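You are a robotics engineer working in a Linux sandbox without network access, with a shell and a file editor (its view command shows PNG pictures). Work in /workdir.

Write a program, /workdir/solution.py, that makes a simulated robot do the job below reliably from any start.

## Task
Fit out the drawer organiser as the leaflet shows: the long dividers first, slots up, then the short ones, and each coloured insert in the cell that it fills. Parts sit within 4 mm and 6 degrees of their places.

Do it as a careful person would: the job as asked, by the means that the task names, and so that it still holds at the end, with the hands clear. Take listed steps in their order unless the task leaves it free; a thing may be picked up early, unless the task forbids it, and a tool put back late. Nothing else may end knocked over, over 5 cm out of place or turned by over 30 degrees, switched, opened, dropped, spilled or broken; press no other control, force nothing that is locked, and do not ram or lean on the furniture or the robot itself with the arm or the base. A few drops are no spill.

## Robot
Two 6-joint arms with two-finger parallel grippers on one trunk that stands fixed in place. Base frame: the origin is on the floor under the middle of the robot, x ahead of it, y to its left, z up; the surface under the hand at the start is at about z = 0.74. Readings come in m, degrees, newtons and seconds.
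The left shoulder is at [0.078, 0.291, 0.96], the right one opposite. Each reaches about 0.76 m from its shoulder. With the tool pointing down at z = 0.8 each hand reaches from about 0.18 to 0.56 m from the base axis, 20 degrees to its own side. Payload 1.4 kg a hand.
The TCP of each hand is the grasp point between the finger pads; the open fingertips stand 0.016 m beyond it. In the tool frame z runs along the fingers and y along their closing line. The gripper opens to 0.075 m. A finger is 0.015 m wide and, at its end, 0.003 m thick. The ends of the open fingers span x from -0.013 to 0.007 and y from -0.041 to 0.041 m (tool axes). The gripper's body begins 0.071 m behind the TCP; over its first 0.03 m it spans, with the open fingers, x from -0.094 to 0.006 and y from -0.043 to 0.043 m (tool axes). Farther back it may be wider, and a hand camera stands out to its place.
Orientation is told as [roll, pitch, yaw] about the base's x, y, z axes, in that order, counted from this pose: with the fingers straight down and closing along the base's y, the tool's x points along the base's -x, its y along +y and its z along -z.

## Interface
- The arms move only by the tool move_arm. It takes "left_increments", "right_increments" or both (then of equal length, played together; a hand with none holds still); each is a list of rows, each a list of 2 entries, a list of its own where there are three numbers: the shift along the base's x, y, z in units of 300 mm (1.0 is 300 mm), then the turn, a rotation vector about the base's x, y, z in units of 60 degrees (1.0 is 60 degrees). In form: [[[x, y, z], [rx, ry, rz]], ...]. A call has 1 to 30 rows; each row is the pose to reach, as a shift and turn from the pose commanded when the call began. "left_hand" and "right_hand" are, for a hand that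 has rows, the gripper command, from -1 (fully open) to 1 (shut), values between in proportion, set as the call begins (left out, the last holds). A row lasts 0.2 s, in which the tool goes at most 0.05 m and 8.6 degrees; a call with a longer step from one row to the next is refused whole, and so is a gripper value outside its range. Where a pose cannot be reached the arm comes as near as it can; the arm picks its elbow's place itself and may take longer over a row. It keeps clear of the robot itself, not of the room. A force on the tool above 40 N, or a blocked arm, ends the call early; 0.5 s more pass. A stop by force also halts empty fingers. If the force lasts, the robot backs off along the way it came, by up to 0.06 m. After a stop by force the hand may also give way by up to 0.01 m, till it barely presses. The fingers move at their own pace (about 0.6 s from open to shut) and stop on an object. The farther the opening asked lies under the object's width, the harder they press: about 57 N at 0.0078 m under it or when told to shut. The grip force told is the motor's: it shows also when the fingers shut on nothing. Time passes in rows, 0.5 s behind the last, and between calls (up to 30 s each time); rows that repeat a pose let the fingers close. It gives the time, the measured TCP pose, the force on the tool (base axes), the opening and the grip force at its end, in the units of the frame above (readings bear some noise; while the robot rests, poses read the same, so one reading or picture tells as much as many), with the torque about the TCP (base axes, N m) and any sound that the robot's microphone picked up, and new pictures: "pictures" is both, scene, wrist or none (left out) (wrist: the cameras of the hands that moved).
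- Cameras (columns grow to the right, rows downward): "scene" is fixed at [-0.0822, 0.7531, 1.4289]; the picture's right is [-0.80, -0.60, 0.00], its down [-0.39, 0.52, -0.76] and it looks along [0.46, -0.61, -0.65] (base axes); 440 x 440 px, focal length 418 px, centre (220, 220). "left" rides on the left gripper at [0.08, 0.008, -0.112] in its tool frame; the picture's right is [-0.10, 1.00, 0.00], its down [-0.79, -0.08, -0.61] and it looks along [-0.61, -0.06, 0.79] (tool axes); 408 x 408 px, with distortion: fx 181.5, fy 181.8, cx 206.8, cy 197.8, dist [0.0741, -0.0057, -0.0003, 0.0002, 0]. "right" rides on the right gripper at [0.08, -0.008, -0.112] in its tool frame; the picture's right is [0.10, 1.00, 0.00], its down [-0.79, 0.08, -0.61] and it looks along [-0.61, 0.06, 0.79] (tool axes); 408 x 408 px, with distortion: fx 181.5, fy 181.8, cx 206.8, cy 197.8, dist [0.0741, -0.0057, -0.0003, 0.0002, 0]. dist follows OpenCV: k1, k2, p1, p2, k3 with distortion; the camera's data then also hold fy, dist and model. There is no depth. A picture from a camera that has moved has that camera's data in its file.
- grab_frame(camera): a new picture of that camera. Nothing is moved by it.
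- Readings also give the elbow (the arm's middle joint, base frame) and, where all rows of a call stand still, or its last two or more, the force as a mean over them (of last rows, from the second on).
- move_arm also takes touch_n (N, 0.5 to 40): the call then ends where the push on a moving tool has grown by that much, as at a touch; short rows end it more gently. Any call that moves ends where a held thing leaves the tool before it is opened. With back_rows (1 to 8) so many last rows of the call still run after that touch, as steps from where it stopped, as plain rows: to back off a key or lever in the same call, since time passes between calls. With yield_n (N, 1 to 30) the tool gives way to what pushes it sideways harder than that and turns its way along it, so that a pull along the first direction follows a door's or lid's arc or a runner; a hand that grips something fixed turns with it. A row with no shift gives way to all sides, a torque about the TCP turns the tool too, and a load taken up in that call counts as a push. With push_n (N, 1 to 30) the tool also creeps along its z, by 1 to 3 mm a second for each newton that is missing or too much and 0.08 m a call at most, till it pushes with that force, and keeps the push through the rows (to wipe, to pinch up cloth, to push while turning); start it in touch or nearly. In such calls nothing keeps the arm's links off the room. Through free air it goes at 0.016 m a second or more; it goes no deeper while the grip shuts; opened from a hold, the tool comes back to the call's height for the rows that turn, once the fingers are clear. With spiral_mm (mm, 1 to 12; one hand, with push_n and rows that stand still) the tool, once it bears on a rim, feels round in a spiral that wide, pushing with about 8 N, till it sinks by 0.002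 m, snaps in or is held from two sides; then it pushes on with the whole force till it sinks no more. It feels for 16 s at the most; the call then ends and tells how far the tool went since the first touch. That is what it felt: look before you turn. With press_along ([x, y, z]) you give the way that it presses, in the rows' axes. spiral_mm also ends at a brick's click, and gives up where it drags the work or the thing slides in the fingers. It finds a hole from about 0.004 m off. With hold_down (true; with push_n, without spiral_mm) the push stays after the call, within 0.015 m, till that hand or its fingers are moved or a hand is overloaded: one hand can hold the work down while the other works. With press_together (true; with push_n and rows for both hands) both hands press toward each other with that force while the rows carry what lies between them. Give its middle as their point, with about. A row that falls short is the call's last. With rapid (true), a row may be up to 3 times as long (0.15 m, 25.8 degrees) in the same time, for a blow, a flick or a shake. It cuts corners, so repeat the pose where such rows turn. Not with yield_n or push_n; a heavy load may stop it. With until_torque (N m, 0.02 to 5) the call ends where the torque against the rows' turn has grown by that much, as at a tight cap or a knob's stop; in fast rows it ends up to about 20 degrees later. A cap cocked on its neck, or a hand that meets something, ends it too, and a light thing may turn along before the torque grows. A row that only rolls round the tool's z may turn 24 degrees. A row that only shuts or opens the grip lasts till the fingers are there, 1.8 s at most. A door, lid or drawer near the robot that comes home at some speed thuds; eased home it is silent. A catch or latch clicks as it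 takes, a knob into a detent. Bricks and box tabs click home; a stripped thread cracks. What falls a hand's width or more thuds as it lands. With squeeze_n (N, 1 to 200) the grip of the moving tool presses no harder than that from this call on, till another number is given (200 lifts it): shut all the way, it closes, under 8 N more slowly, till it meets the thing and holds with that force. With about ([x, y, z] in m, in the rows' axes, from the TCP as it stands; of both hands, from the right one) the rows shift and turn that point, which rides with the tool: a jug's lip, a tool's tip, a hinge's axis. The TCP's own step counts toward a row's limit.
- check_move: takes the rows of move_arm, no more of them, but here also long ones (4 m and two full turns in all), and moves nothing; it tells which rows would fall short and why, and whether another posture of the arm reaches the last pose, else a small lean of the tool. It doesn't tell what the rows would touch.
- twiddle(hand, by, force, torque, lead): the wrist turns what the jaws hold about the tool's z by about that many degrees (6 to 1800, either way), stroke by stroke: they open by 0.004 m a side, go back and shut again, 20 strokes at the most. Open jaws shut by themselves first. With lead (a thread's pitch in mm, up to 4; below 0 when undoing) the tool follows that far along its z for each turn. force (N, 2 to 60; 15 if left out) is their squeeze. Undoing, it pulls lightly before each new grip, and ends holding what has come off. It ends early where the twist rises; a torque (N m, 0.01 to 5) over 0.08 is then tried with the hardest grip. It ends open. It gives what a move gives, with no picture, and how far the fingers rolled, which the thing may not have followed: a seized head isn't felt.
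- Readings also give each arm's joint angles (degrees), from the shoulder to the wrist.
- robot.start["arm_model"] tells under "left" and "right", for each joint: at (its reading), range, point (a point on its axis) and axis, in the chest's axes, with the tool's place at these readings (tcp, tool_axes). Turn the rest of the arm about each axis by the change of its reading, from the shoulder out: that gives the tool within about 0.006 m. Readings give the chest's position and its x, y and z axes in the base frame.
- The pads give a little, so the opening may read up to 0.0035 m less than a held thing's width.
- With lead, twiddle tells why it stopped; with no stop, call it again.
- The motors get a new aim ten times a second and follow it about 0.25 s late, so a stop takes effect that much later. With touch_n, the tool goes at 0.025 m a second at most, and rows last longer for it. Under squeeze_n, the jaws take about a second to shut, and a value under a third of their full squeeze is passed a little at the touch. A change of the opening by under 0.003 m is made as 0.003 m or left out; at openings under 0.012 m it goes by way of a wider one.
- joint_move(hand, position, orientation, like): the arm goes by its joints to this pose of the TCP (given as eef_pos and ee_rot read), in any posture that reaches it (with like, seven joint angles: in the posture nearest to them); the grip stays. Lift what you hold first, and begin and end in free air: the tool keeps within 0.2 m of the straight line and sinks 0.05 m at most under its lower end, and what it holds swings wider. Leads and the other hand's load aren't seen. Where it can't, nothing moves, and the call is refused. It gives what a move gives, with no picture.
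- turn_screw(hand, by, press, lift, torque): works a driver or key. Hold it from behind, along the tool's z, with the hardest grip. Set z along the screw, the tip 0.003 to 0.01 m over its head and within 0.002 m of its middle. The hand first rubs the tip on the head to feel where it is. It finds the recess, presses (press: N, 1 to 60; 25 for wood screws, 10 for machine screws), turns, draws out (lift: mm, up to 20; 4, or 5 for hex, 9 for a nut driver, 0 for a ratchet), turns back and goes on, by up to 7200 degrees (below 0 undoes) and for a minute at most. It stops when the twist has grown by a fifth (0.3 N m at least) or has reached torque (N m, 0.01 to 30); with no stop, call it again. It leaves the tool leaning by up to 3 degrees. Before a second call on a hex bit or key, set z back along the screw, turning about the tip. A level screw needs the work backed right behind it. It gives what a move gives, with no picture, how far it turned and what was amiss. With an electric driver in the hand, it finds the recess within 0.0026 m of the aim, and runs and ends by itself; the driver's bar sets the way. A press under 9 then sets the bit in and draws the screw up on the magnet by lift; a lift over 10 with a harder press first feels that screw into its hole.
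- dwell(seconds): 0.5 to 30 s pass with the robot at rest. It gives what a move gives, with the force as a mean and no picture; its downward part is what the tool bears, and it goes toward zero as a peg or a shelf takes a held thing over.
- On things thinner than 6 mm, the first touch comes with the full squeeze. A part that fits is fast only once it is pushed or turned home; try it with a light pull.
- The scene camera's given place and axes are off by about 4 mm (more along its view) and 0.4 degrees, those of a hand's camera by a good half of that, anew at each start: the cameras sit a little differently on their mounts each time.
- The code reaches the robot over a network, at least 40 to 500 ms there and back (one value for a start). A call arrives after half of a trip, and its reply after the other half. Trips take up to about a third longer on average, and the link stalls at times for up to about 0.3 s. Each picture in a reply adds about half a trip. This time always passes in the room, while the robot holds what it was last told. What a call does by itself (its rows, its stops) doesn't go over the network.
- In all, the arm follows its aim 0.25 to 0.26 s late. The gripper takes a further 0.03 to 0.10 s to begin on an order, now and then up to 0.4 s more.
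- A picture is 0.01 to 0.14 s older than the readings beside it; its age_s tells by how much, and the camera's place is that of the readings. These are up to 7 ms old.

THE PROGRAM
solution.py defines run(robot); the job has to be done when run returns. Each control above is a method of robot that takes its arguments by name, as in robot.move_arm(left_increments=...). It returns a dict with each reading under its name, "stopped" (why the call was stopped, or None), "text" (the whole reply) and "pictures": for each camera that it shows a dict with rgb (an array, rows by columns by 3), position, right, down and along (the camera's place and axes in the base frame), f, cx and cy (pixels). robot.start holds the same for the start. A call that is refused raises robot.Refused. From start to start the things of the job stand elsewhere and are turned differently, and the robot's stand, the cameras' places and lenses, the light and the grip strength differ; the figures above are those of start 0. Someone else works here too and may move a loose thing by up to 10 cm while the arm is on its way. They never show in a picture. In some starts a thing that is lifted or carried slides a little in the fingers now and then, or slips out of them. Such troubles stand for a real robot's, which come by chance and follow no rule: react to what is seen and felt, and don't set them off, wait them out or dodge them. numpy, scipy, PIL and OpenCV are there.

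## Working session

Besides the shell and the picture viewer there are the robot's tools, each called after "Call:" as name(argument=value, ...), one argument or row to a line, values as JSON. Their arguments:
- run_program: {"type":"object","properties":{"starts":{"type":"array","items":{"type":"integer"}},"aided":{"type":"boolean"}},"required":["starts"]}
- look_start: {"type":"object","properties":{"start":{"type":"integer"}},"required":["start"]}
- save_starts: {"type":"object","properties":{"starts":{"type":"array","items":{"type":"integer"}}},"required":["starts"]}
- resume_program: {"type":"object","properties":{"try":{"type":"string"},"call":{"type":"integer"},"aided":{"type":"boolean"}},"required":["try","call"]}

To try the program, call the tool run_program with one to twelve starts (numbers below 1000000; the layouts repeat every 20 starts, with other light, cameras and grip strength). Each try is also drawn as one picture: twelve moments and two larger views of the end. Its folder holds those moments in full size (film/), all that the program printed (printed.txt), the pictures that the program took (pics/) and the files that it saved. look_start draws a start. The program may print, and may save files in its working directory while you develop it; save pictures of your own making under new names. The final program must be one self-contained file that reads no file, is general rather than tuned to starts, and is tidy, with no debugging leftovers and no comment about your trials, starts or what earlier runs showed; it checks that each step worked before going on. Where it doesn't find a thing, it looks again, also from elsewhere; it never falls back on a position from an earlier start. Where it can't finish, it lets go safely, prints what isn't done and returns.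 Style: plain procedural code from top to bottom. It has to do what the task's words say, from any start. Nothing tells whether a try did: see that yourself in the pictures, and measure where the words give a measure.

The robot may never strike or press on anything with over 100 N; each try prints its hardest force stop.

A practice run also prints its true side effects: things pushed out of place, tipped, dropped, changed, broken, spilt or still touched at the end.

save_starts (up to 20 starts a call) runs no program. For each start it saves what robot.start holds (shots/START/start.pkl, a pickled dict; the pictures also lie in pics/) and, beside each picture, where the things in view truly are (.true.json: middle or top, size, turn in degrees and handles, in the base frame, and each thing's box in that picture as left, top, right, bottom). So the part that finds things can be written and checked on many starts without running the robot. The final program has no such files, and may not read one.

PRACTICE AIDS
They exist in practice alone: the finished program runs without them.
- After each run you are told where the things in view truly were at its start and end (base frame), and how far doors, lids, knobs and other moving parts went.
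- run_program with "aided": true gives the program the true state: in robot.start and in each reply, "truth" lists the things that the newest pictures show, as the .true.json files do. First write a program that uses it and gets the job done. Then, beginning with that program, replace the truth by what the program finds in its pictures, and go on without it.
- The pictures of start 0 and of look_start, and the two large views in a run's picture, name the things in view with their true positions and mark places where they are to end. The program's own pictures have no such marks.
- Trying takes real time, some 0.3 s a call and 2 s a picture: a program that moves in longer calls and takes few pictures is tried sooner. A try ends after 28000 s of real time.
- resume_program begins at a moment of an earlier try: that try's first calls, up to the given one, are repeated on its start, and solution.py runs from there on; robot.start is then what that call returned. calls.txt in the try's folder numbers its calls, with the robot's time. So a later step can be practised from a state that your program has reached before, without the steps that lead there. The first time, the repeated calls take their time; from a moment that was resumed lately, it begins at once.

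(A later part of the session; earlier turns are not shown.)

```bash
cd /workdir && cat src/i_work.py; cat dev_common.py dev_run.py dev_resume.py build.py sub.py
```

```text
# ---------------------------------------------------------------- handling the parts

DEPTH = (CASE["top"] - CASE["floor"]) / 1000
WIGGLE = np.array([(0, 0), (1, 0), (0.7, 0.7), (0, 1), (-0.7, 0.7), (-1, 0), (-0.7, -0.7), (0, -1), (0.7, -0.7), (0, 0)])


def lose(w, part):
    forget(w, part)
    raise Trouble(f"the {part.name} part is not where it should be")


def grips_it(w, hand, part):
    width = widths(part, invert(within(w, part, hand)))
    return max(0.4 * width, width - 0.006) < w.arms[hand].opening < width + 0.003


def check_hold(w, part):
    if not grips_it(w, part.parent, part):
        lose(w, part)


def study(w, view, part, suspect=False):
    """Learn from the things that stand still, then see whether the part is where it should be."""
    view.shows = {thing.name: keep_track(w, view, thing, but=part) for thing in (w.case, w.rack) if thing is not part}
    return keep_track(w, view, part, suspect=suspect or is_held(part) and part.parent != view.hand)


def take(w, hand, part, grip):
    """Shut a hand on a part."""
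    solids = surroundings(w, but=[part])
    spare = next((spare for spare in (SPARE, 0.75 * SPARE)
                  if box_gap(hand_balls(pose_of(w, part) @ grip, open_for(part, grip, spare)), solids) > 0), SPARE / 2)
    set_jaws(w, hand, max(open_for(part, grip, spare), spare + 0.006))
    for _ in range(4):
        aim = pose_of(w, part) @ grip
        travel(w, hand, motors(w, hand, aim @ BACK_OFF))
        view = snap(w, hand)
        if not study(w, view, part, suspect=True) and not is_held(part):
            lose(w, part)
        if part.name in INSERTS and part.votes < 10:
            check_direction(w, view, part)
        if tip_miss(pose_of(w, part) @ grip, aim) > 0.03:
            raise Trouble(f"the {part.name} part has moved")
        if tip_miss(pose_of(w, part) @ grip, aim) < 0.005:
            break
    aim = pose_of(w, part) @ grip
    settle(w, hand, aim @ shift(z=-0.032), 0.2 * spare, tries=4)
    for _ in range(3):
        settle(w, hand, pose_of(w, part) @ grip, 0.002, tries=3)
        study(w, snap(w, hand), part)
        if tip_miss(pose_of(w, part) @ grip, aim) > 0.015:
            shun(w, hand, w.arms[hand].q)
            raise Trouble(f"the {part.name} part has moved")
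        if tip_miss(pose_of(w, hand), pose_of(w, part) @ grip) < 0.0035:
            break
    else:
        shun(w, hand, w.arms[hand].q)
        raise Trouble(f"the {hand} hand does not get to the {part.name} part")
    set_jaws(w, hand, 0, squeeze=20 if part.name in INSERTS and widths(part, grip) > 0.01 else 200)
    if not grips_it(w, hand, part):
        shun(w, hand, w.arms[hand].q)
        raise Trouble(f"the {hand} hand missed the {part.name} part")


def now_held(w, hand, part, grip):
    """The pads have turned the part flat between them; along them it is where it was seen."""
    slid = to_twist(invert(grip) @ invert(within(w, part, hand))) * [1, 0, 1, 0, 1, 0]
    grip = grip @ from_twist(slid)
    put(w, part, invert(grip), doubt_about(spread([1.5, 0.8, 1.5], [0.7, 1, 0.7]), grip), hand)


def let_go(w, hand, spare=SPARE):
    relax(w, hand)
    set_jaws(w, hand, max(w.arms[hand].opening, 0.005) + spare)
    w.arms[hand].leads = LEADS.copy()
    ways = np.array([pose_of(w, hand) @ BACK_OFF, shift(z=-BACK_OFF[2, 3]) @ pose_of(w, hand)])
    glide(w, hand, ways[np.argmin(effort(w, hand, ways, TRUNK, READY) + [0, 20])])


def pick(w, hand, part, grip):
    take(w, hand, part, grip)
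    if part.origin is None:
        part.origin = pose_of(w, part)
    above = LIFT @ pose_of(w, hand)
    now_held(w, hand, part, grip)
    glide(w, hand, above)
    check_hold(w, part)
    study(w, snap(w, hand), part)


def inspect(w, part, keep_off=()):
    """The other hand looks at a held part from the side."""
    for _ in range(3):
        view = go_and_see(w, OTHER[part.parent], [part, w.case] if len(keep_off) else [part], keep_off)
        check_hold(w, part)
        if view and study(w, view, part):
            if part.name not in INSERTS:
                check_direction(w, view, part)
            return True
        if view:
            loosen(w, part, 2 * leeway(w, part))
    return False


def hand_over(w, part, place, grip):
    giver, taker = part.parent, OTHER[part.parent]
    travel(w, giver, motors(w, giver, place @ invert(within(w, part, giver))))
    inspect(w, part)
    study(w, snap(w, giver), part)
    take(w, taker, part, grip)
    now_held(w, taker, part, grip)
    let_go(w, giver)
    check_hold(w, part)


def cocked(part, corner, degrees, inset):
    """The pose that tips a part onto one of its lower corners, this far in from where that corner belongs."""
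    foot, (x, y) = shift(*corners(part)[corner]), CORNERS[corner]
    return shift(-x * inset, -y * inset) @ foot @ turn("y", x * degrees) @ turn("x", -y * degrees) @ invert(foot)


def lower(w, part, goal):
    """Set a held part into its seat: a divider straight down, an insert with one corner first."""
    hand, feet, insert = part.parent, corners(part)[:4], part.name in INSERTS
    bottom, near_enough, tolerance = (0.002, 0.008, 0.003) if insert else (-0.002, 0.003, np.array([0.0022, 0.0018]))
    eyes, tried = [hand], np.zeros(4)

    def tool(height, tip=np.eye(4)):
        return shift(z=height) @ pose_of(w, w.case) @ goal @ tip @ invert(within(w, part, hand))

    def offsets(tip=np.eye(4)):
        return carry(invert(goal) @ within(w, part, w.case), feet) - carry(tip, feet)

    def look():
        check_hold(w, part)
        views = [snap(w, eye) for eye in eyes]
        for view in views:
            study(w, view, part)
        if not any(view.shows["case"] for view in views):
            lose(w, w.case)

    def best_corner():
        ways = [(corner, degrees) for corner in range(4) for degrees in (8, 5, 0)]
        poses = np.array([tool(DEPTH, cocked(part, corner, degrees, 0)) for corner, degrees in ways])
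        costs = effort(w, hand, poses, surroundings(w, but=[part]), READY) + [tried[corner] + (8 - degrees) / 3 for corner, degrees in ways]
        corner, degrees = ways[costs.argmin()]
        tried[corner] += 0.5
        return [cocked(part, corner, *shape) for shape in ((degrees, degrees / 3000), (degrees, -degrees / 3500), (0, -degrees / 4000))]

    def lined_up(tip, slack):
        for heights in ((0.021, 0.014), (0.009, 0.004)):
            for height in heights:
                nudge(w, hand, tool(DEPTH + height, tip))
            look()
        return (np.abs(offsets(tip)[:, :2]) < tolerance + slack).all()

    def goes_in(tips):
        glide(w, hand, shift(z=DEPTH - (0.0045 if insert else 0.01) - offsets(tips[0])[:, 2].mean()) @ pose_of(w, hand), pace=0.1)
        if insert:
            glide(w, hand, tool(DEPTH - 0.0045, tips[1]), tool(DEPTH - 0.014, tips[2]), pace=0.1)
        look()
        for push, radius in () if insert else ((0.009, 0.003), (0.016, 0.004)):
            if offsets()[:, 2].max() > DEPTH - 0.005:
                glide(w, hand, *shift(*radius * WIGGLE.T) @ tool(DEPTH - push), pace=0.05)
                look()
        if offsets()[:, 2].max() > DEPTH - 0.003:
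            return False
        for extra in (0, 0.006, 0.014):
            glide(w, hand, tool(bottom - extra), pace=0.2)
            if offsets()[:, 2].max() < near_enough:
                break
        look()
        return offsets()[:, 2].max() < near_enough + 0.001

    for attempt in range(6):
        tips = best_corner() if insert else [np.eye(4)]
        postures = motors(w, hand, np.array([tool(LIFT[2, 3], tips[0]), tool(DEPTH, tips[0]), tool(0)]))
        if attempt == 0 or insert:
            travel(w, hand, postures[0])
        if attempt % 2 == 0 or insert:
            eyes = [hand, OTHER[hand]] if inspect(w, part, keep_off=postures[1:]) else [hand]
        if lined_up(tips[0], 0.0002 * attempt) and goes_in(tips):
            break
        glide(w, hand, shift(z=LIFT[2, 3] - offsets()[:, 2].min()) @ pose_of(w, hand), pace=0.3)
    else:
        shun(w, hand, w.arms[hand].q)
        raise Trouble(f"the {part.name} part does not go in")
    seated = doubt_about(spread(1, 1) if insert else spread([0.6, 0.25, 0.2], [0.4, 0.1, 0.1]))
    put(w, part, goal, seated, w.case)
    loosen(w, w.case, 0.05 * leeway(w, w.case))
    let_go(w, hand, 0.011)
    study(w, snap(w, eyes[-1]), part, suspect=True)
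    if offsets()[:, 2].max() < 0.004 and np.abs(offsets()).max() < 0.008:
        put(w, part, goal, seated, w.case)


def set_down(w, part, route=None):
    """Stand a held part on the table."""
    hand, spot = part.parent, plan_spot(w, part, route)
    if spot is None:
        raise Trouble(f"no room to put the {part.name} part down")
    tool = spot @ invert(within(w, part, hand))
    travel(w, hand, motors(w, hand, LIFT @ tool))
    glide(w, hand, shift(z=-0.004) @ tool, pace=0.2)
    hand_down(w, part, None, 2 * leeway(w, part))
    let_go(w, hand)
    if not study(w, snap(w, hand), part, suspect=True):
        lose(w, part)


def bring(w, part, route):
    """Take a part from where it is to its goal in the case, or to a spot where it can be gripped better."""
    if not is_held(part):
        cost, hand, grip = plan_pick(w, part, route)
        if not np.isfinite(cost):
            lose(w, part)
        pick(w, hand, part, grip)
    if part.name not in INSERTS and part.votes < 5:
        inspect(w, part)
    for _ in range(4):
        cost, handover = plan_onward(w, part, route)
        if cost > (1.5 * REGRIP_COST if part.name in INSERTS else 200):
            break
        if handover is None:
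            return lower(w, part, route.goal)
        hand_over(w, part, *handover)
    set_down(w, part, route)


def drag_case(w, step):
    """Pinch a wall of the case and slide it over the table."""
    cost, hand, grip = plan_drag(w, step)
    if not np.isfinite(cost):
        raise Trouble("no way to take hold of the case")
    take(w, hand, w.case, grip)
    arm, start, before = w.arms[hand], pose_of(w, hand), pose_of(w, w.case)
    goal, extra = motors(w, hand, shift(*step) @ start), np.zeros(6)
    try:
        for _ in range(8):
            follow(w, hand, [goal + extra], pace=0.2)
            if (start[:3, 3] + step - pose_of(w, hand)[:3, 3]) @ step / length(step) < 0.004:
                break
            extra = np.clip(extra + 0.7 * (goal - arm.q), -7, 7)
    finally:
        gone = (pose_of(w, hand) - start)[:3, 3] * [1, 1, 0]
        w.dragged += gone
        w.case.pose = shift(*gone) @ w.case.pose
        loosen(w, w.case, leeway(w, w.case))
    let_go(w, hand)
    study(w, snap(w, hand), w.case)
    for _ in range(2):
        view = go_and_see(w, hand, [w.case])
        if view:
            study(w, view, w.case)
    w.dragged += (pose_of(w, w.case) - before)[:3, 3] * [1, 1, 0] - gone
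    travel(w, hand, HOME)


# ---------------------------------------------------------------- the job

MOST_STEPS = 50


def sits_at(w, part, goal):
    return (is_found(part) and is_found(w.case) and not is_held(part)
            and np.abs(carry(within(w, part, w.case) - goal, corners(part))).max() < 0.004)


def occupant(w, seat):
    """The part that sits in a seat, or None."""
    return next((part for part in w.kinds[seat.kind] for goal in seat.goals if sits_at(w, part, goal)), None)


def open_seats(w):
    return [seat for seat in w.seats if occupant(w, seat) is None]


def choose(w, seats):
    """The part and the route for the next seat, so that the others of its kind can be filled easily too."""
    loose = [part for part in w.things if any(part.name == seat.kind for seat in seats)
             and not any(part is occupant(w, seat) for seat in w.seats)]
    urgent = [part for part in loose if is_held(part)] or [part for part in loose if part.origin is not None]
    seats = sorted(seats, key=lambda seat: (seat.kind not in [part.name for part in urgent], seat.tries))
    seats = [seat for seat in seats if seat.kind == seats[0].kind]
    parts = [part for part in loose if part.name == seats[0].kind]
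    routes = [[plan_route(w, parts[0], goal) for goal in seat.goals] for seat in seats]
    if urgent and is_held(urgent[0]):
        costs = [[plan_onward(w, urgent[0], route)[0] + 3 * seat.tries for route in ways] for seat, ways in zip(seats, routes)]
        seat, way = np.unravel_index(np.argmin(costs), np.shape(costs))
        return seats[seat], urgent[0], routes[seat][way]
    costs = np.minimum([[[plan_pick(w, part, route)[0] for route in ways] for part in parts] for ways in routes], 200)
    matching = linear_sum_assignment(costs.min(2))[1]
    seat = next((seat for seat, i in enumerate(matching) if parts[i].origin is not None and costs[seat, i].min() < 60), 0)
    return seats[seat], parts[matching[seat]], routes[seat][costs[seat, matching[seat]].argmin()]


def fill_next(w):
    """Fill one seat of the first stage that isn't complete."""
    seats = open_seats(w)
    if not any(is_held(part) for part in w.things):
        pull = plan_pull(w, seats)
        if pull:
            drag_case(w, np.array([-pull, 0, 0]))
    seats = [seat for seat in seats if seat.stage == seats[0].stage]
    for part in w.things:
        if is_held(part) and not any(part.name == seat.kind for seat in seats):
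            set_down(w, part)
    seat, part, route = choose(w, seats)
    seat.tries += 1
    bring(w, part, route)


def clear_hands(w):
    """Lift what a hand holds out of the way, and take each empty hand home."""
    for part in w.things:
        if is_held(part) and not grips_it(w, part.parent, part):
            forget(w, part)
    for hand in sorted(HANDS, key=lambda hand: len(children(w, hand))):
        for part in children(w, hand):
            rise = TABLE + 0.085 - carry(pose_of(w, part), corners(part))[:, 2].min()
            if rise > 0:
                glide(w, hand, shift(z=rise) @ pose_of(w, hand))
        if not children(w, hand):
            if clearance(w, hand, w.arms[hand].q) < 0.015:
                let_go(w, hand, 0.011 * (w.arms[hand].opening < 0.012))
            go_home(w, hand)
            set_jaws(w, hand, READY)


def take_stock(w):
    """Make sure of the case and the rack, and find again whatever is lost."""
    for thing in (w.case, w.rack):
        if is_found(thing):
            hand = near_hand(pose_of(w, thing))
            view = go_and_see(w, hand, [thing], nearest=0.2) if not children(w, hand) else None
            if view and keep_track(w, view, thing) is False:
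                forget(w, thing)
    search(w, HANDS, [w.case, w.rack])
    for part in w.dividers + w.inserts:
        if not is_found(part):
            hunt(w, part)


def leave(w):
    """Put down whatever is still held and take the hands out of the way."""
    for _ in range(3):
        try:
            clear_hands(w)
            for part in w.things:
                if is_held(part):
                    set_down(w, part)
                    clear_hands(w)
            return
        except (Trouble, w.robot.Refused) as trouble:
            print(trouble)


def run(robot):
    w = new_world(robot)
    upset = True
    for _ in range(MOST_STEPS):
        try:
            if upset:
                clear_hands(w)
                (take_stock if w.surveyed else survey)(w)
                upset = False
            elif open_seats(w):
                fill_next(w)
            elif length(w.dragged) > 0.02:
                drag_case(w, -w.dragged)
            else:
                break
        except (Trouble, robot.Refused) as trouble:
            print(trouble)
            upset = True
    leave(w)
    for seat in open_seats(w):
        print(f"not done: a {seat.kind} {'insert' if seat.kind in INSERTS else 'divider'} is not in its place")
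    if length(w.dragged) > 0.02:
        print("not done: the case is not back where it stood")


# ---- dev only
import pickle, builtins, time, traceback, os
LOG=open('log.txt','w')
DEV=SimpleNamespace(calls=0,pics=0,t0=time.time(),w=None,truth={},views=[],time=0)
def say(*a): builtins.print('%3d'%DEV.calls,*a,file=LOG,flush=True)
np.set_printoptions(precision=2,suppress=True,linewidth=200)
def tpose(t,z=None): return shift(*t['centre'][:2],z or t['centre'][2])@turn('z',t['yaw'])
def fmt(t): return '[%s | %s]'%(' '.join('%.1f'%(v*1e3) for v in t[:3]),' '.join('%.2f'%v for v in np.degrees(t[3:])))
def nm(t): return t if isinstance(t,str) or t is None else t.name+(str([d is t for d in DEV.w.dividers].index(True)) if t.name in('long','short') else '')
class Spy:
    def __init__(s,r): s.r=r;s.start=r.start;s.Refused=r.Refused;s.take(r.start)
    def take(s,rep):
        DEV.time=rep.get('time_s',DEV.time)
        T={}
        for t in rep.get('truth') or []: T.setdefault(t['name'],[]).append(t)
        for k,v in T.items():
            o=DEV.truth.get(k)
            if o and len(v)==1 and 'divider' not in k.replace('divider board','') and length(np.subtract(v[0]['centre'],o[0]['centre']))>.008 and not any(t.name in k and (t.origin is not None) for t in DEV.w.inserts): say('MOVED',k,o[0]['centre'],o[0]['yaw'],v[0]['centre'],v[0]['yaw'])
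        DEV.truth.update(T);DEV.new=T
    def __getattr__(s,k):
        def f(**a):
            DEV.calls+=1;rep=getattr(s.r,k)(**a);s.take(rep)
            if k=='check_move' and 'short' not in rep['text']: return rep
            if k not in('grab_frame','check_move'): DEV.reply=rep
            extra=[l for l in rep['text'].split('\n') if not l.split(':')[0].startswith(('left_','right_','time_s','chest','left joints allow','right joints allow'))]
            if k!='grab_frame' and (rep['stopped'] or len(' '.join(extra))>0) and ' '.join(extra)[:25] not in DEV.__dict__.setdefault('boring',set()):
                say('  TEXT',rep['stopped'],' '.join(extra)[:300])
            return rep
        return f
def wrap(name,before=None,after=None):
    f=globals()[name]
    def g(*a,**k):
        if before: before(*a,**k)
        r=f(*a,**k)
        if after: after(r,*a,**k)
        return r
    globals()[name]=g
_nw=new_world
def new_world(robot):
    DEV.w=_nw(Spy(robot));return DEV.w
def freeze(w):
    import copy
    lens={h:w.arms[h].lens for h in HANDS};memo={id(w.robot):None}
    if hasattr(w,'tables'): memo[id(w.tables)]={}
    for t in w.things: memo[id(t.shape)]=None
    for h in HANDS: memo[id(lens[h])]=None
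    return copy.deepcopy(w,memo)
def _snap(view,w,hand):
    DEV.pics+=1;say('snap',DEV.pics,hand,'t=%.0f'%DEV.time,'cam',view.camera[:3,3].round(3)*100)
    os.makedirs('views',exist_ok=True)
    pickle.dump(dict(w=freeze(w),hand=hand,pic=view.lens,truth=DEV.new),open('views/%03d.pkl'%DEV.pics,'wb'))
wrap('snap',after=_snap)
_learn=learn
def learn(w,view,thing,match):
    hand=view.hand;p0=sight(w,hand,thing)[0];_learn(w,view,thing,match)
    say('    learn',nm(thing),'q%.2f n%.0f s%.0f'%(match.quality,match.edges.weights.sum(),match.surprise),fmt(to_twist(invert(p0)@sight(w,hand,thing)[0])))
wrap('recognise',after=lambda r,w,v,t,*a,**k: r is False and say('    NOT SEEN',nm(t)))
wrap('locate',after=lambda r,w,v,t,*a,**k: say('    locate',nm(t),bool(r)))
wrap('check_direction',after=lambda r,w,v,t: say('    votes',nm(t),'%.1f'%t.votes,'%.0f'%heading(pose_of(w,t))))
def report(w):
    names={'case':'bamboo case','rack':'divider board','long':'long divider','short':'short divider',**{c:c+' insert' for c in INSERTS}}
    for t in w.things:
        if not is_found(t): say('MISSING',nm(t));continue
        P=pose_of(w,t);tr=min(DEV.truth.get(names[t.name],[]),key=lambda x:length(P[:3,3]-x['centre']),default=None)
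        if tr: say('  true',nm(t),(P[:3,3]-tr['centre'])*1e3,'yaw %.1f'%((heading(P)-tr['yaw']+90)%360-90),'lean %.1f/%s'%(lean(P),tr['tilt']))
    say('leaflet',DEV.truth.get('leaflet'),DEV.truth.get('bin board'))
    for h in HANDS: say(h,w.mean[w.arms[h].slot][:21]*np.r_[[1]*6,[1e3]*3,1,1,[1e3]*3,[57.3]*3,[1]*4])
    say('real time %.0f cpu %.0f'%(time.time()-DEV.t0,time.process_time()))
def gdesc(g):
    x=-g[:3,0];return '%d,%d,%d/%s%d'%(g[0,3]*1e3,g[1,3]*1e3,g[2,3]*1e3,'%d:'%np.degrees(np.arctan2(x[1],x[0])),-np.degrees(np.arcsin(x[2])))
wrap('take',before=lambda w,h,p,g:say('TAKE',h,nm(p),gdesc(g)),after=lambda r,w,h,p,g:say('  shut',w.arms[h].opening))
wrap('hand_over',before=lambda w,p,pl,g:say('HANDOVER',nm(p),pl[:3,3],'hd %.0f lean %.0f'%(heading(pl),lean(pl))))
wrap('drag_case',before=lambda w,p:say('DRAG',p),after=lambda r,w,p:say('DRAGGED',-w.dragged[0],w.dragged))
wrap('lower',before=lambda w,p,g:say('LOWER',nm(p),p.parent,gdesc(invert(within(w,p,p.parent))),g[:2,3]*1e3) or setattr(DEV,'low',(p,g)),after=lambda r,w,p,g:say('LOWERED',fmt(to_twist(invert(g)@within(w,p,w.case)))) or setattr(DEV,'low',None))
def _feet(w,tag):
    if getattr(DEV,'low',None) and is_held(DEV.low[0]):
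        p,g=DEV.low;h=p.parent;F=corners(p)[:4];m=(carry(invert(g)@within(w,p,w.case),F)-F)*1e3
        say('  feet',tag,'%.1f %.1f %.1f | %.1f %.1f %.1f'%(*m[0],*m[2]),*(('F',DEV.reply[h+'_ft_force'],'lead',(w.arms[h].aim-w.arms[h].q).round(1)) if tag=='move' else ()))
wrap('glide',after=lambda r,w,*a,**k:_feet(w,'move'))
wrap('study',after=lambda r,w,v,p,**k:_feet(w,'seen '+v.hand[0]))
def print(*a):
    if isinstance(a[0],Exception): say('TROUBLE',str(a[0])[:130]);DEV.low=None
    else: say('PRINT',*a)
NAMES={'long':'long divider','short':'short divider',**{c:c+' insert' for c in INSERTS}}
def _found(r,w,p):
    P=pose_of(w,p);t=min(DEV.truth.get(NAMES[p.name],[]),key=lambda x:length(P[:3,3]-x['centre']),default=None)
    say('FOUND',nm(p),P[:3,3].round(3)*1e3,'hd %.0f lean %.0f'%(heading(P),lean(P)),'off %.0f'%(1e3*length(P[:3,3]-t['centre'])),t['yaw'],t['tilt'])
wrap('hunt',before=lambda w,p:say('HUNT',nm(p),p.last[:3,3]*1e3),after=_found)
wrap('set_down',before=lambda w,p,*a:say('SETDOWN',nm(p)))
_run=run
MOST_STEPS=24
def run(robot):
    try:
        _run(robot);w=DEV.w;say('FINAL')
        for h in HANDS:
            go_and_see(w,h,[w.case],nearest=.2);travel(w,h,HOME)
    except Exception: say(traceback.format_exc(limit=-5))
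    report(DEV.w);pickle.dump(freeze(DEV.w),open('world.pkl','wb'))

import glob
def restore(robot,run,n):
    d=glob.glob(f'/workdir/runs/{run}*')[0];v=pickle.load(open(d+'/views/%03d.pkl'%n,'rb'));w=v['w']
    SH={'case':case_shape(),'rack':rack_shape(),'long':divider_shape('long'),'short':divider_shape('short'),**{c:insert_shape(c) for c in INSERTS}}
    for t in w.things: t.shape=SH[t.name]
    for k in range(1,n+9):
        if not os.path.exists(d+'/views/%03d.pkl'%k) or all(w.arms[h].lens is not None for h in HANDS): break
        u=pickle.load(open(d+'/views/%03d.pkl'%k,'rb'));w.arms[u['hand']].lens=u['pic']
    w.robot=Spy(robot);DEV.w=w
    return w
import glob,sys
src=''.join(open(f).read() for f in sorted(glob.glob('src/*.py')))
open('core.py','w').write(src)
if len(sys.argv)>1 and sys.argv[1]=='final': open('solution.py','w').write(src.rstrip()+'\n')
elif len(sys.argv)>1: open('solution.py','w').write(src+''.join(open(f).read() for f in sys.argv[1:]))
def sub(f,a,b,n=1):
    s=open(f).read();assert s.count(a)>=1,(f,a);assert n==0 or s.count(a)==n,(f,a,s.count(a));open(f,'w').write(s.replace(a,b))
def cut(f,a,b,new):
    "replace from marker a up to (not including) marker b"
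    s=open(f).read();i=s.index(a);j=s.index(b,i+1) if b else len(s);open(f,'w').write(s[:i]+new+s[j:])
```

```bash
cd /workdir && cat summ.py dbg.py t7.py t8.py t14.py t17.py; ls runs | tail -20; cp -r src src_ctx5
```

```text
import sys,glob,re
# python3 summ.py RUN [starts] : one line per start
for d in sorted(glob.glob(f'runs/{sys.argv[1]}_start*'),key=lambda d:int(d.split('start')[1])):
    if sys.argv[2:] and d.split('start')[1] not in sys.argv[2:]: continue
    out=[];cur=None;ns=0;last=None
    for l in open(d+'/log.txt'):
        m=re.match(r' *(\d+) +(.*)',l)
        if not m:
            if 'Error' in l or 'Refused' in l or 'Trouble' in l: out.append('!!'+l.strip()[:90])
            continue
        n,t=m.groups();a=t.split()
        if not a: continue
        if a[0]=='LOWER': cur=[a[1][0]+a[1][-1]+a[2][0].upper(),0,0,n];up=True
        elif a[0]=='feet' and cur and a[1]=='move':
            z=(float(a[4])+float(a[8]))/2
            if z>74 and not up: up=True
            if z<67 and up: up=False;cur[1]+=1
            if z<50.5 and last is not None and last>=50.5: cur[2]+=1
            last=z
        elif a[0]=='LOWERED': out.append('%s%s'%(cur[0],'' if cur[1]<=1 else '(%d/%d@%s)'%tuple(cur[1:])));cur=None
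        elif a[0]=='HANDOVER': out.append('>')
        elif a[0]=='DRAGGED': out.append('drag%.0f'%(float(a[1])*1e3))
        elif a[0]=='TROUBLE':
            s='[%s%s]'%('%s %d/%d '%tuple(cur[:3]) if cur else '',re.sub('the |arm |part |hand ','',t[8:].split('{')[0])[:70].strip());cur=None
            if not out or out[-1].split('@')[0]!=s: out.append(s+'@'+n)
        elif a[0] in('MOVED','FOUND','SETDOWN'): out.append('{%s}@%s'%(re.sub(' +',' ',t)[:90],n))
        elif a[0]=='NOT': ns+=1
        elif a[0]=='real': out.append('| %s calls, %ss, ns%d'%(n,a[2],ns))
    print(d.split('/')[1],' '.join(out))
import core,pickle,cv2,numpy as np,glob,sys,time
from core import *
from mont import mont
np.set_printoptions(precision=3,suppress=True,linewidth=180)
SH={'case':case_shape(),'rack':rack_shape(),'long':divider_shape('long'),'short':divider_shape('short'),**{c:insert_shape(c) for c in INSERTS}}
LENS=pickle.load(open('/workdir/shots/0/start.pkl','rb'))['pictures']
def thaw(w):
    for t in w.things: t.shape=SH[t.name]
    for h in HANDS: w.arms[h].lens=LENS[h]
    return w
def rundir(r): return glob.glob(f'/workdir/runs/{r}*')[0]
def load(run,n):
    d=pickle.load(open(rundir(run)+'/views/%03d.pkl'%n,'rb'));w=thaw(d['w']);w.arms[d['hand']].lens=d['pic'];w.truth=d['truth']
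    return w,make_view(w,d['hand'],d['pic'])
def overlay(w,view,things=None,sc=2,mask=False,gamma=.8):
    im=cv2.resize((255*(view.lens['rgb'][...,::-1]/255.)**gamma).astype(np.uint8),None,fx=sc,fy=sc,interpolation=cv2.INTER_CUBIC)
    for t in w.things if things is None else things:
        if not is_found(t): continue
        p=sight(w,view.hand,t)[0];e=visible_edges(w,view,[t],p)
        for x,y in (project(view.lens,carry(p,e.points))+.5)*sc-.5: cv2.circle(im,(int(round(x)),int(round(y))),1 if sc>2 else 0,(255,255,0),-1)
    if mask:
        f=cv2.resize(view.free,None,fx=sc,fy=sc);im[cv2.Canny((f>.5).astype(np.uint8)*255,50,100)>0]=(255,0,255)
    return im[:int(280*sc)]
def labels(v,sc=2):
    c=v.colours;lab=c['red'][...,None]*[0,0,255]+c['green'][...,None]*[0,200,0]+c['blue'][...,None]*[255,0,0]+c['yellow'][...,None]*[0,255,255]+c['wood'][...,None]*[160,200,230]
    return cv2.resize(np.clip(lab*v.free[...,None],0,255).astype(np.uint8)[:280],None,fx=sc,fy=sc)
def fmt(t): return '[%s | %s]'%(' '.join('%.1f'%(v*1e3) for v in t[:3]),' '.join('%.2f'%v for v in np.degrees(t[3:])))
if __name__=='__main__':
    run,sc=sys.argv[1],float(sys.argv[2]);ims=[]
    for a in sys.argv[3:]:
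        w,v=load(run,int(a.rstrip('lr')));im=labels(v,sc) if a[-1]=='l' else overlay(w,v,[] if a[-1]=='r' else None,sc=sc);cv2.putText(im,a+' '+v.hand,(4,16),0,.6,(255,0,255),2);ims.append(im)
    mont(ims,'v/a.png',min(len(ims),int(1700/408/sc)),1)
from dbg import *
from ik import layouts
L=layouts()
def world(s,l=None):
    st=pickle.load(open(f'shots/{s%20}/start.pkl','rb'));w=new_world(SimpleNamespace(start=st));l=l or L[s];Z=np.zeros((6,6))
    tp=lambda t,z=None:shift(*t[0][:2],z or t[0][2])@turn('z',t[1])
    put(w,w.case,tp(l['bamboo case'][0],.74),Z);put(w,w.rack,tp(l['divider board'][0],.74)@turn('z',90),Z)
    for d,f in zip(w.dividers,(0,180,0,0,180)): d.pose=d.pose@turn('z',f)
    for t in w.inserts:
        if t.name+' insert' in l: put(w,t,tp(l[t.name+' insert'][0]),Z)
    corners = carry(pose_of(w, w.case), np.c_[CORNERS * CASE["outer"], [0] * 4] / 1000)
    w.furniture.append((shift(max(corners[:, 0].max()+.01,.57), corners[:, 1].mean(), TABLE) @ turn("y", 33), np.array([LEAFLET])))
    for h in HANDS: w.arms[h].q=HOME+0.;w.arms[h].opening=READY
    return w
def gdesc(g):
    x=-g[:3,0];return '%d,%d/%s%d'%(g[0,3]*1e3,g[1,3]*1e3,'%d:'%np.degrees(np.arctan2(x[1],x[0])),-np.degrees(np.arcsin(x[2])))
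if __name__=='__main__':
  for s in map(int,sys.argv[1:]) if sys.argv[1:] else range(20):
    w=world(s);t0=time.time();jobs=[('long',p) for p in LONG_PLACES]+[('short',p) for p in SHORT_PLACES]+[(c,None) for c in INSERTS]
    P={t.name:t for t in w.things};G={k:grips_on(P[k]) for k,_ in jobs};c0=w.case.pose;out=[]
    for d in (0,.02,.04,.06,.08,.1,.12):
        w.case.pose=shift(-d)@c0
        cs=[min(place_costs(w,h,P[k],G[k],w.case.pose@seat_pose(k,p)).min() for h in HANDS) for k,p in jobs]
        out.append('%.1f'%max(cs))
        if d==0: first=np.round(cs,1)
    print(s,first,out,'%.1fs'%(time.time()-t0),[len(g) for g in G.values()] if s==0 else '')
from t7 import *
Z=np.zeros((6,6))
def sim(w,part,route):
    c,h,g=plan_pick(w,part,route)
    if not np.isfinite(c): return 'NO PICK'
    out='%.1f %s %s'%(c,h[0],gdesc(g));put(w,part,invert(g),Z,h)
    for k in range(4):
        c,r=plan_onward(w,part,route)
        if r is None:
            if not np.isfinite(c): out+=' STUCK'
            break
        h=OTHER[h];g=r[1];put(w,part,invert(g),Z,h);out+=' >%s %s'%(h[0],gdesc(g))
    return out
def whole(w):
    d=plan_pull(w,w.seats);w.case.pose=shift(-d)@w.case.pose;out=[]
    w.seats=[s for s in w.seats if is_found(w.kinds[s.kind][0])]
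    while open_seats(w):
        seats=open_seats(w);seat,part,route=choose(w,[s for s in seats if s.stage==seats[0].stage])
        out.append(part.name[0]+':'+sim(w,part,route));put(w,part,route.goal,Z,w.case)
    return d,out
if __name__=='__main__':
  for s in map(int,sys.argv[1:]) if sys.argv[1:] else range(20):
    w=world(s);t0=time.time();d,out=whole(w);print(s,'pull',d,'%.0fs'%(time.time()-t0),' | '.join(out),flush=True)
from dbg import *
import re
def last_snap(run,call):
    return [int(l.split()[2]) for l in open(rundir(run)+'/log.txt') if re.match(r' *\d+ snap',l) and int(l.split()[0])<=call][-1]
if __name__=='__main__':
  w,v=load('019_start0',last_snap('019_start0',275));p=w.kinds['blue'][0];G=usual_grips(p)
  print(pose_of(w,p)[:3,3],lean(pose_of(w,p)),w.furniture[3][0][:3,3])
  for x in (0,.03,.06,.09,.3):
    f=w.furniture[3];w.furniture[3]=(shift(x)@f[0],f[1]);print(x,np.sort(pick_costs(w,'right',p,G))[:4]);w.furniture[3]=f
from t8 import *
for s in (2,5,6,7,12,17,18,19):
    w=world(s);d=plan_pull(w,w.seats);out=[]
    home=w.case.pose
    for pull in (0,d):
      w.case.pose=shift(-pull)@home
      out.append([round(float(min(place_costs(w,h,p,handover_table(w,p).grips,seat.goals[0]).min() for h in HANDS for p in w.kinds[seat.kind][:1])),1) for seat in w.seats])
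    r=[]
    for seat in w.seats[5:]:
        p=w.kinds[seat.kind][0]
        if not is_found(p): continue
        c,h,g=min((plan_pick(w,p,plan_route(w,p,goal)) for goal in seat.goals),key=lambda x:x[0]);r.append('%s %.1f %s %s'%(p.name,c,h[0],gdesc(g)))
    print(s,d,out,r,flush=True)
print([np.isfinite(handover_table(w,p).pairs).sum() for p in w.inserts])
019_start0
019_start1
019_start3
019_start5
019_start6
019_start7
020_start3
021_start1
021_start3
022_start10
022_start12
022_start14
022_start17
022_start19
022_start2
022_start8
022_start9
023_start12
024_start4
025_start4
```

```bash
cd /workdir && python3 summ.py 022 && cat runs/023_start12/log.txt | cut -c1-200 | head -50
```

```text
022_start2 {MOVED bamboo case [0.572, -0.169, 0.769] 0.0 [0.528, -0.162, 0.769] 2.0}@50 {MOVED bamboo case [0.528, -0.162, 0.769] 2.0 [0.517, -0.163, 0.769] 1.0}@51 drag55 > l1R l0L > s2R > s3R > s4R(2/1@271) rdR beR {SETDOWN yellow}@389 [yellow is not where it should be]@398 {FOUND yellow [ 395. -407. 835.] hd -127 lean 125 off 3 51.0 56}@416 [yellow is not where it should be]@416 [yellow cannot be found]@463 {FOUND yellow [ 418. -495. 849.] hd -32 lean 113 off 4 147.0 67}@498 [no clear way for right arm]@501 [yellow is not where it should be]@520 [yellow cannot be found]@577 | 868 calls, 2407s, ns12
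022_start8 {MOVED bamboo case [0.524, -0.088, 0.769] -94.0 [0.492, -0.085, 0.769] -94.0}@17 {MOVED bamboo case [0.492, -0.085, 0.769] -94.0 [0.46, -0.082, 0.769] -94.0}@18 {MOVED bamboo case [0.46, -0.082, 0.769] -94.0 [0.446, -0.081, 0.769] -94.0}@19 l0L > l1R s2L s3L > s4L rdR beR ywR gnR | 402 calls, 933s, ns2
022_start9 {MOVED blue insert [0.353, -0.326, 0.783] 178.0 [0.361, -0.355, 0.783] 178.0}@35 l1L l0L s4L > s3R > s2R rdR beR ywR gnR | 386 calls, 785s, ns2
022_start10 {MOVED bamboo case [0.556, -0.174, 0.769] -4.0 [0.54, -0.171, 0.769] -3.0}@41 drag26 > l1R l0L > s2R {MOVED bamboo case [0.531, -0.171, 0.769] -4.0 [0.511, -0.17, 0.769] -3.0}@200 drag52 s4L > [right does not get to short part]@266 > [right does not get to short part]@297 > s3R(2/1@327) rdR beR [yellow has moved]@436 gnR ywR {MOVED bamboo case [0.506, -0.169, 0.769] -3.0 [0.536, -0.172, 0.769] -4.0}@530 drag9 | 558 calls, 1113s, ns4
022_start12 l0L(2/2@41) [l1L 4/4 left cannot reach]@147 [left cannot reach]@150 | 226 calls, 420s, ns2
022_start14 l1L(2/2@47) l0L s3L s2L(3/2@205) > s4R rdL beR ywR gnR(2/2@424) | 477 calls, 1042s, ns7
022_start17 {MOVED bamboo case [0.574, 0.077, 0.769] -91.0 [0.561, 0.078, 0.772] -91.0}@42 {MOVED bamboo case [0.561, 0.078, 0.772] -91.0 [0.549, 0.078, 0.769] -91.0}@43 drag27 [l1L 3/2 left was stopped: out of reach]@108 [l1L 2/2 left was stopped: out of reach]@164 [right was stopped: out of reach]@165 l1L(4/2@170) [l0L 3/5 long does not go in]@312 > > l0L [left does not get to short part]@396 s2L > [s4R 0/0 left was stopped: out of reach]@470 s4R(3/3@478) s3L {SETDOWN red}@607 rdL beR(4/2@658) ywR gnR {MOVED bamboo case [0.56, 0.075, 0.769] -90.0 [0.572, 0.075, 0.769] -90.0}@807 drag4 | 828 calls, 2196s, ns42
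022_start19 [left missed long part]@43 l0L(4/2@66) > l1R [short is not where it should be]@200 {FOUND short4 [465. 222. 774.] hd -172 lean 0 off 13 -174.0 0}@221 > s2R s4L > s3R rdR beR ywR {SETDOWN green}@472 [green has moved]@487 {SETDOWN green}@512 {SETDOWN green}@528 {SETDOWN green}@543 {SETDOWN green}@558 {SETDOWN green}@575 {SETDOWN green}@591 {SETDOWN green}@606 {SETDOWN green}@621 | 639 calls, 1659s, ns6
  1 up aim [ 28.7  58.   42.   70.   90.  113. ] lead [ 0.1 -1.2 -0.4 -0.3 -0.3 -0.5] F [12.0, -6.9, 1.1] T [0.02, 0.11, 0.07] None
  2 j4 aim [ 28.7  58.   42.   74.   90.  113. ] lead [ 0.1 -0.6 -0.9  0.7 -0.1 -0.4] F [4.6, -2.6, -1.2] T [0.0, -0.06, 0.11] None
  3 j4 aim [ 28.7  58.   42.   78.   90.  113. ] lead [ 0.  -0.5 -0.8  0.8 -0.3 -0.3] F [4.2, -1.7, -1.4] T [-0.09, -0.04, 0.02] None
  4 j4 aim [ 28.7  58.   42.   82.   90.  113. ] lead [ 0.2 -0.5 -0.6  4.4 -0.1 -0.1] F [13.1, -6.5, -1.3] T [-0.21, -0.34, 0.01] None
  6 j4 aim [ 28.7  58.   42.   86.   90.  113. ] lead [ 0.1 -0.4 -0.1  8.4 -0.1  0.1] F [-9.0, 5.5, -4.6] T [-0.52, -0.99, 0.03] None
  7 j4 aim [ 28.7  58.   42.   70.   90.  113. ] lead [ 0.3 -0.3 -1.2 -0.5 -0.4  0. ] F [7.6, -4.6, -0.3] T [0.13, 0.05, 0.06] None
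  8 j3 aim [ 28.7  56.   38.   70.   90.  113. ] lead [ 0.1 -0.6  1.  -0.9 -0.5 -0.1] F [12.2, -6.8, 2.8] T [0.12, 0.04, 0.0] None
  9 j3 aim [ 28.7  56.   34.   70.   90.  113. ] lead [ 0.1 -0.7  0.9 -0.9 -0.5  0.1] F [11.0, -6.4, 3.0] T [0.13, 0.07, 0.02] None
 10 j3 aim [ 28.7  56.   31.   70.   90.  113. ] lead [ 0.1 -0.1  1.6 -0.9 -0.6  0.1] F [-13.0, 7.7, -5.4] T [-0.07, -0.15, -0.02] None
 12 j3 aim [ 28.7  56.   29.   70.   90.  113. ] lead [ 0.1 -0.9  0.1 -0.9 -0.5  0.1] F [-2.2, 1.3, -2.9] T [0.05, 0.0, 0.03] None
 13 j3 aim [ 28.7  56.   42.   70.   90.  113. ] lead [ 0.2 -1.6 -0.7 -0.8 -0.3  0.1] F [17.8, -9.9, -0.2] T [0.07, 0.08, 0.02] None
 15 j4 straight aim [ 28.7  60.   30.   74.   90.  113. ] lead [ 0.2  0.9 -1.4  1.1 -0.4  0.1] F [-15.4, 7.8, -4.7] T [-0.06, -0.19, 0.03] None
 17 j4 straight aim [ 28.7  60.   30.   78.   90.  113. ] lead [ 0.1 -0.1 -0.2  4.5 -0.3  0.1] F [8.4, -4.6, 0.2] T [-0.17, -0.41, 0.03] None
 19 j4 straight aim [ 28.7  60.   30.   82.   90.  113. ] lead [ 0.   0.4 -0.1  9.8 -0.2  0.1] F [-12.8, 7.2, -7.2] T [-0.61, -1.16, -0.04] None
 21 j4 straight aim [ 28.7  60.   30.   86.   90.  113. ] lead [ 0.  -0.5 -0.8 12.3 -0.2  0.1] F [-8.8, 5.7, -7.5] T [-0.77, -1.38, -0.08] None
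 23 j4 straight aim [ 28.7  60.   30.   70.   90.  113. ] lead [ 0.2  0.  -0.4 -0.7 -0.5  0.1] F [-13.9, 6.6, -4.9] T [-0.01, -0.12, 0.05] None
 25 j4 straight low aim [ 28.7  66.   29.   74.   90.  113. ] lead [ 0.   0.5 -0.8  2.1 -0.3  0.1] F [11.3, -5.4, 0.3] T [0.02, -0.07, 0.02] None
 27 j4 straight low aim [ 28.7  66.   29.   78.   90.  113. ] lead [ 0.1  0.7 -1.5  6.2 -0.3  0.2] F [-17.2, 8.7, -5.1] T [-0.4, -0.7, 0.03] None
 29 j4 straight low aim [ 28.7  66.   29.   82.   90.  113. ] lead [ 0.1  0.3 -0.5 10.  -0.2  0.1] F [4.7, -3.6, -2.6] T [-0.53, -1.02, 0.0] None
```

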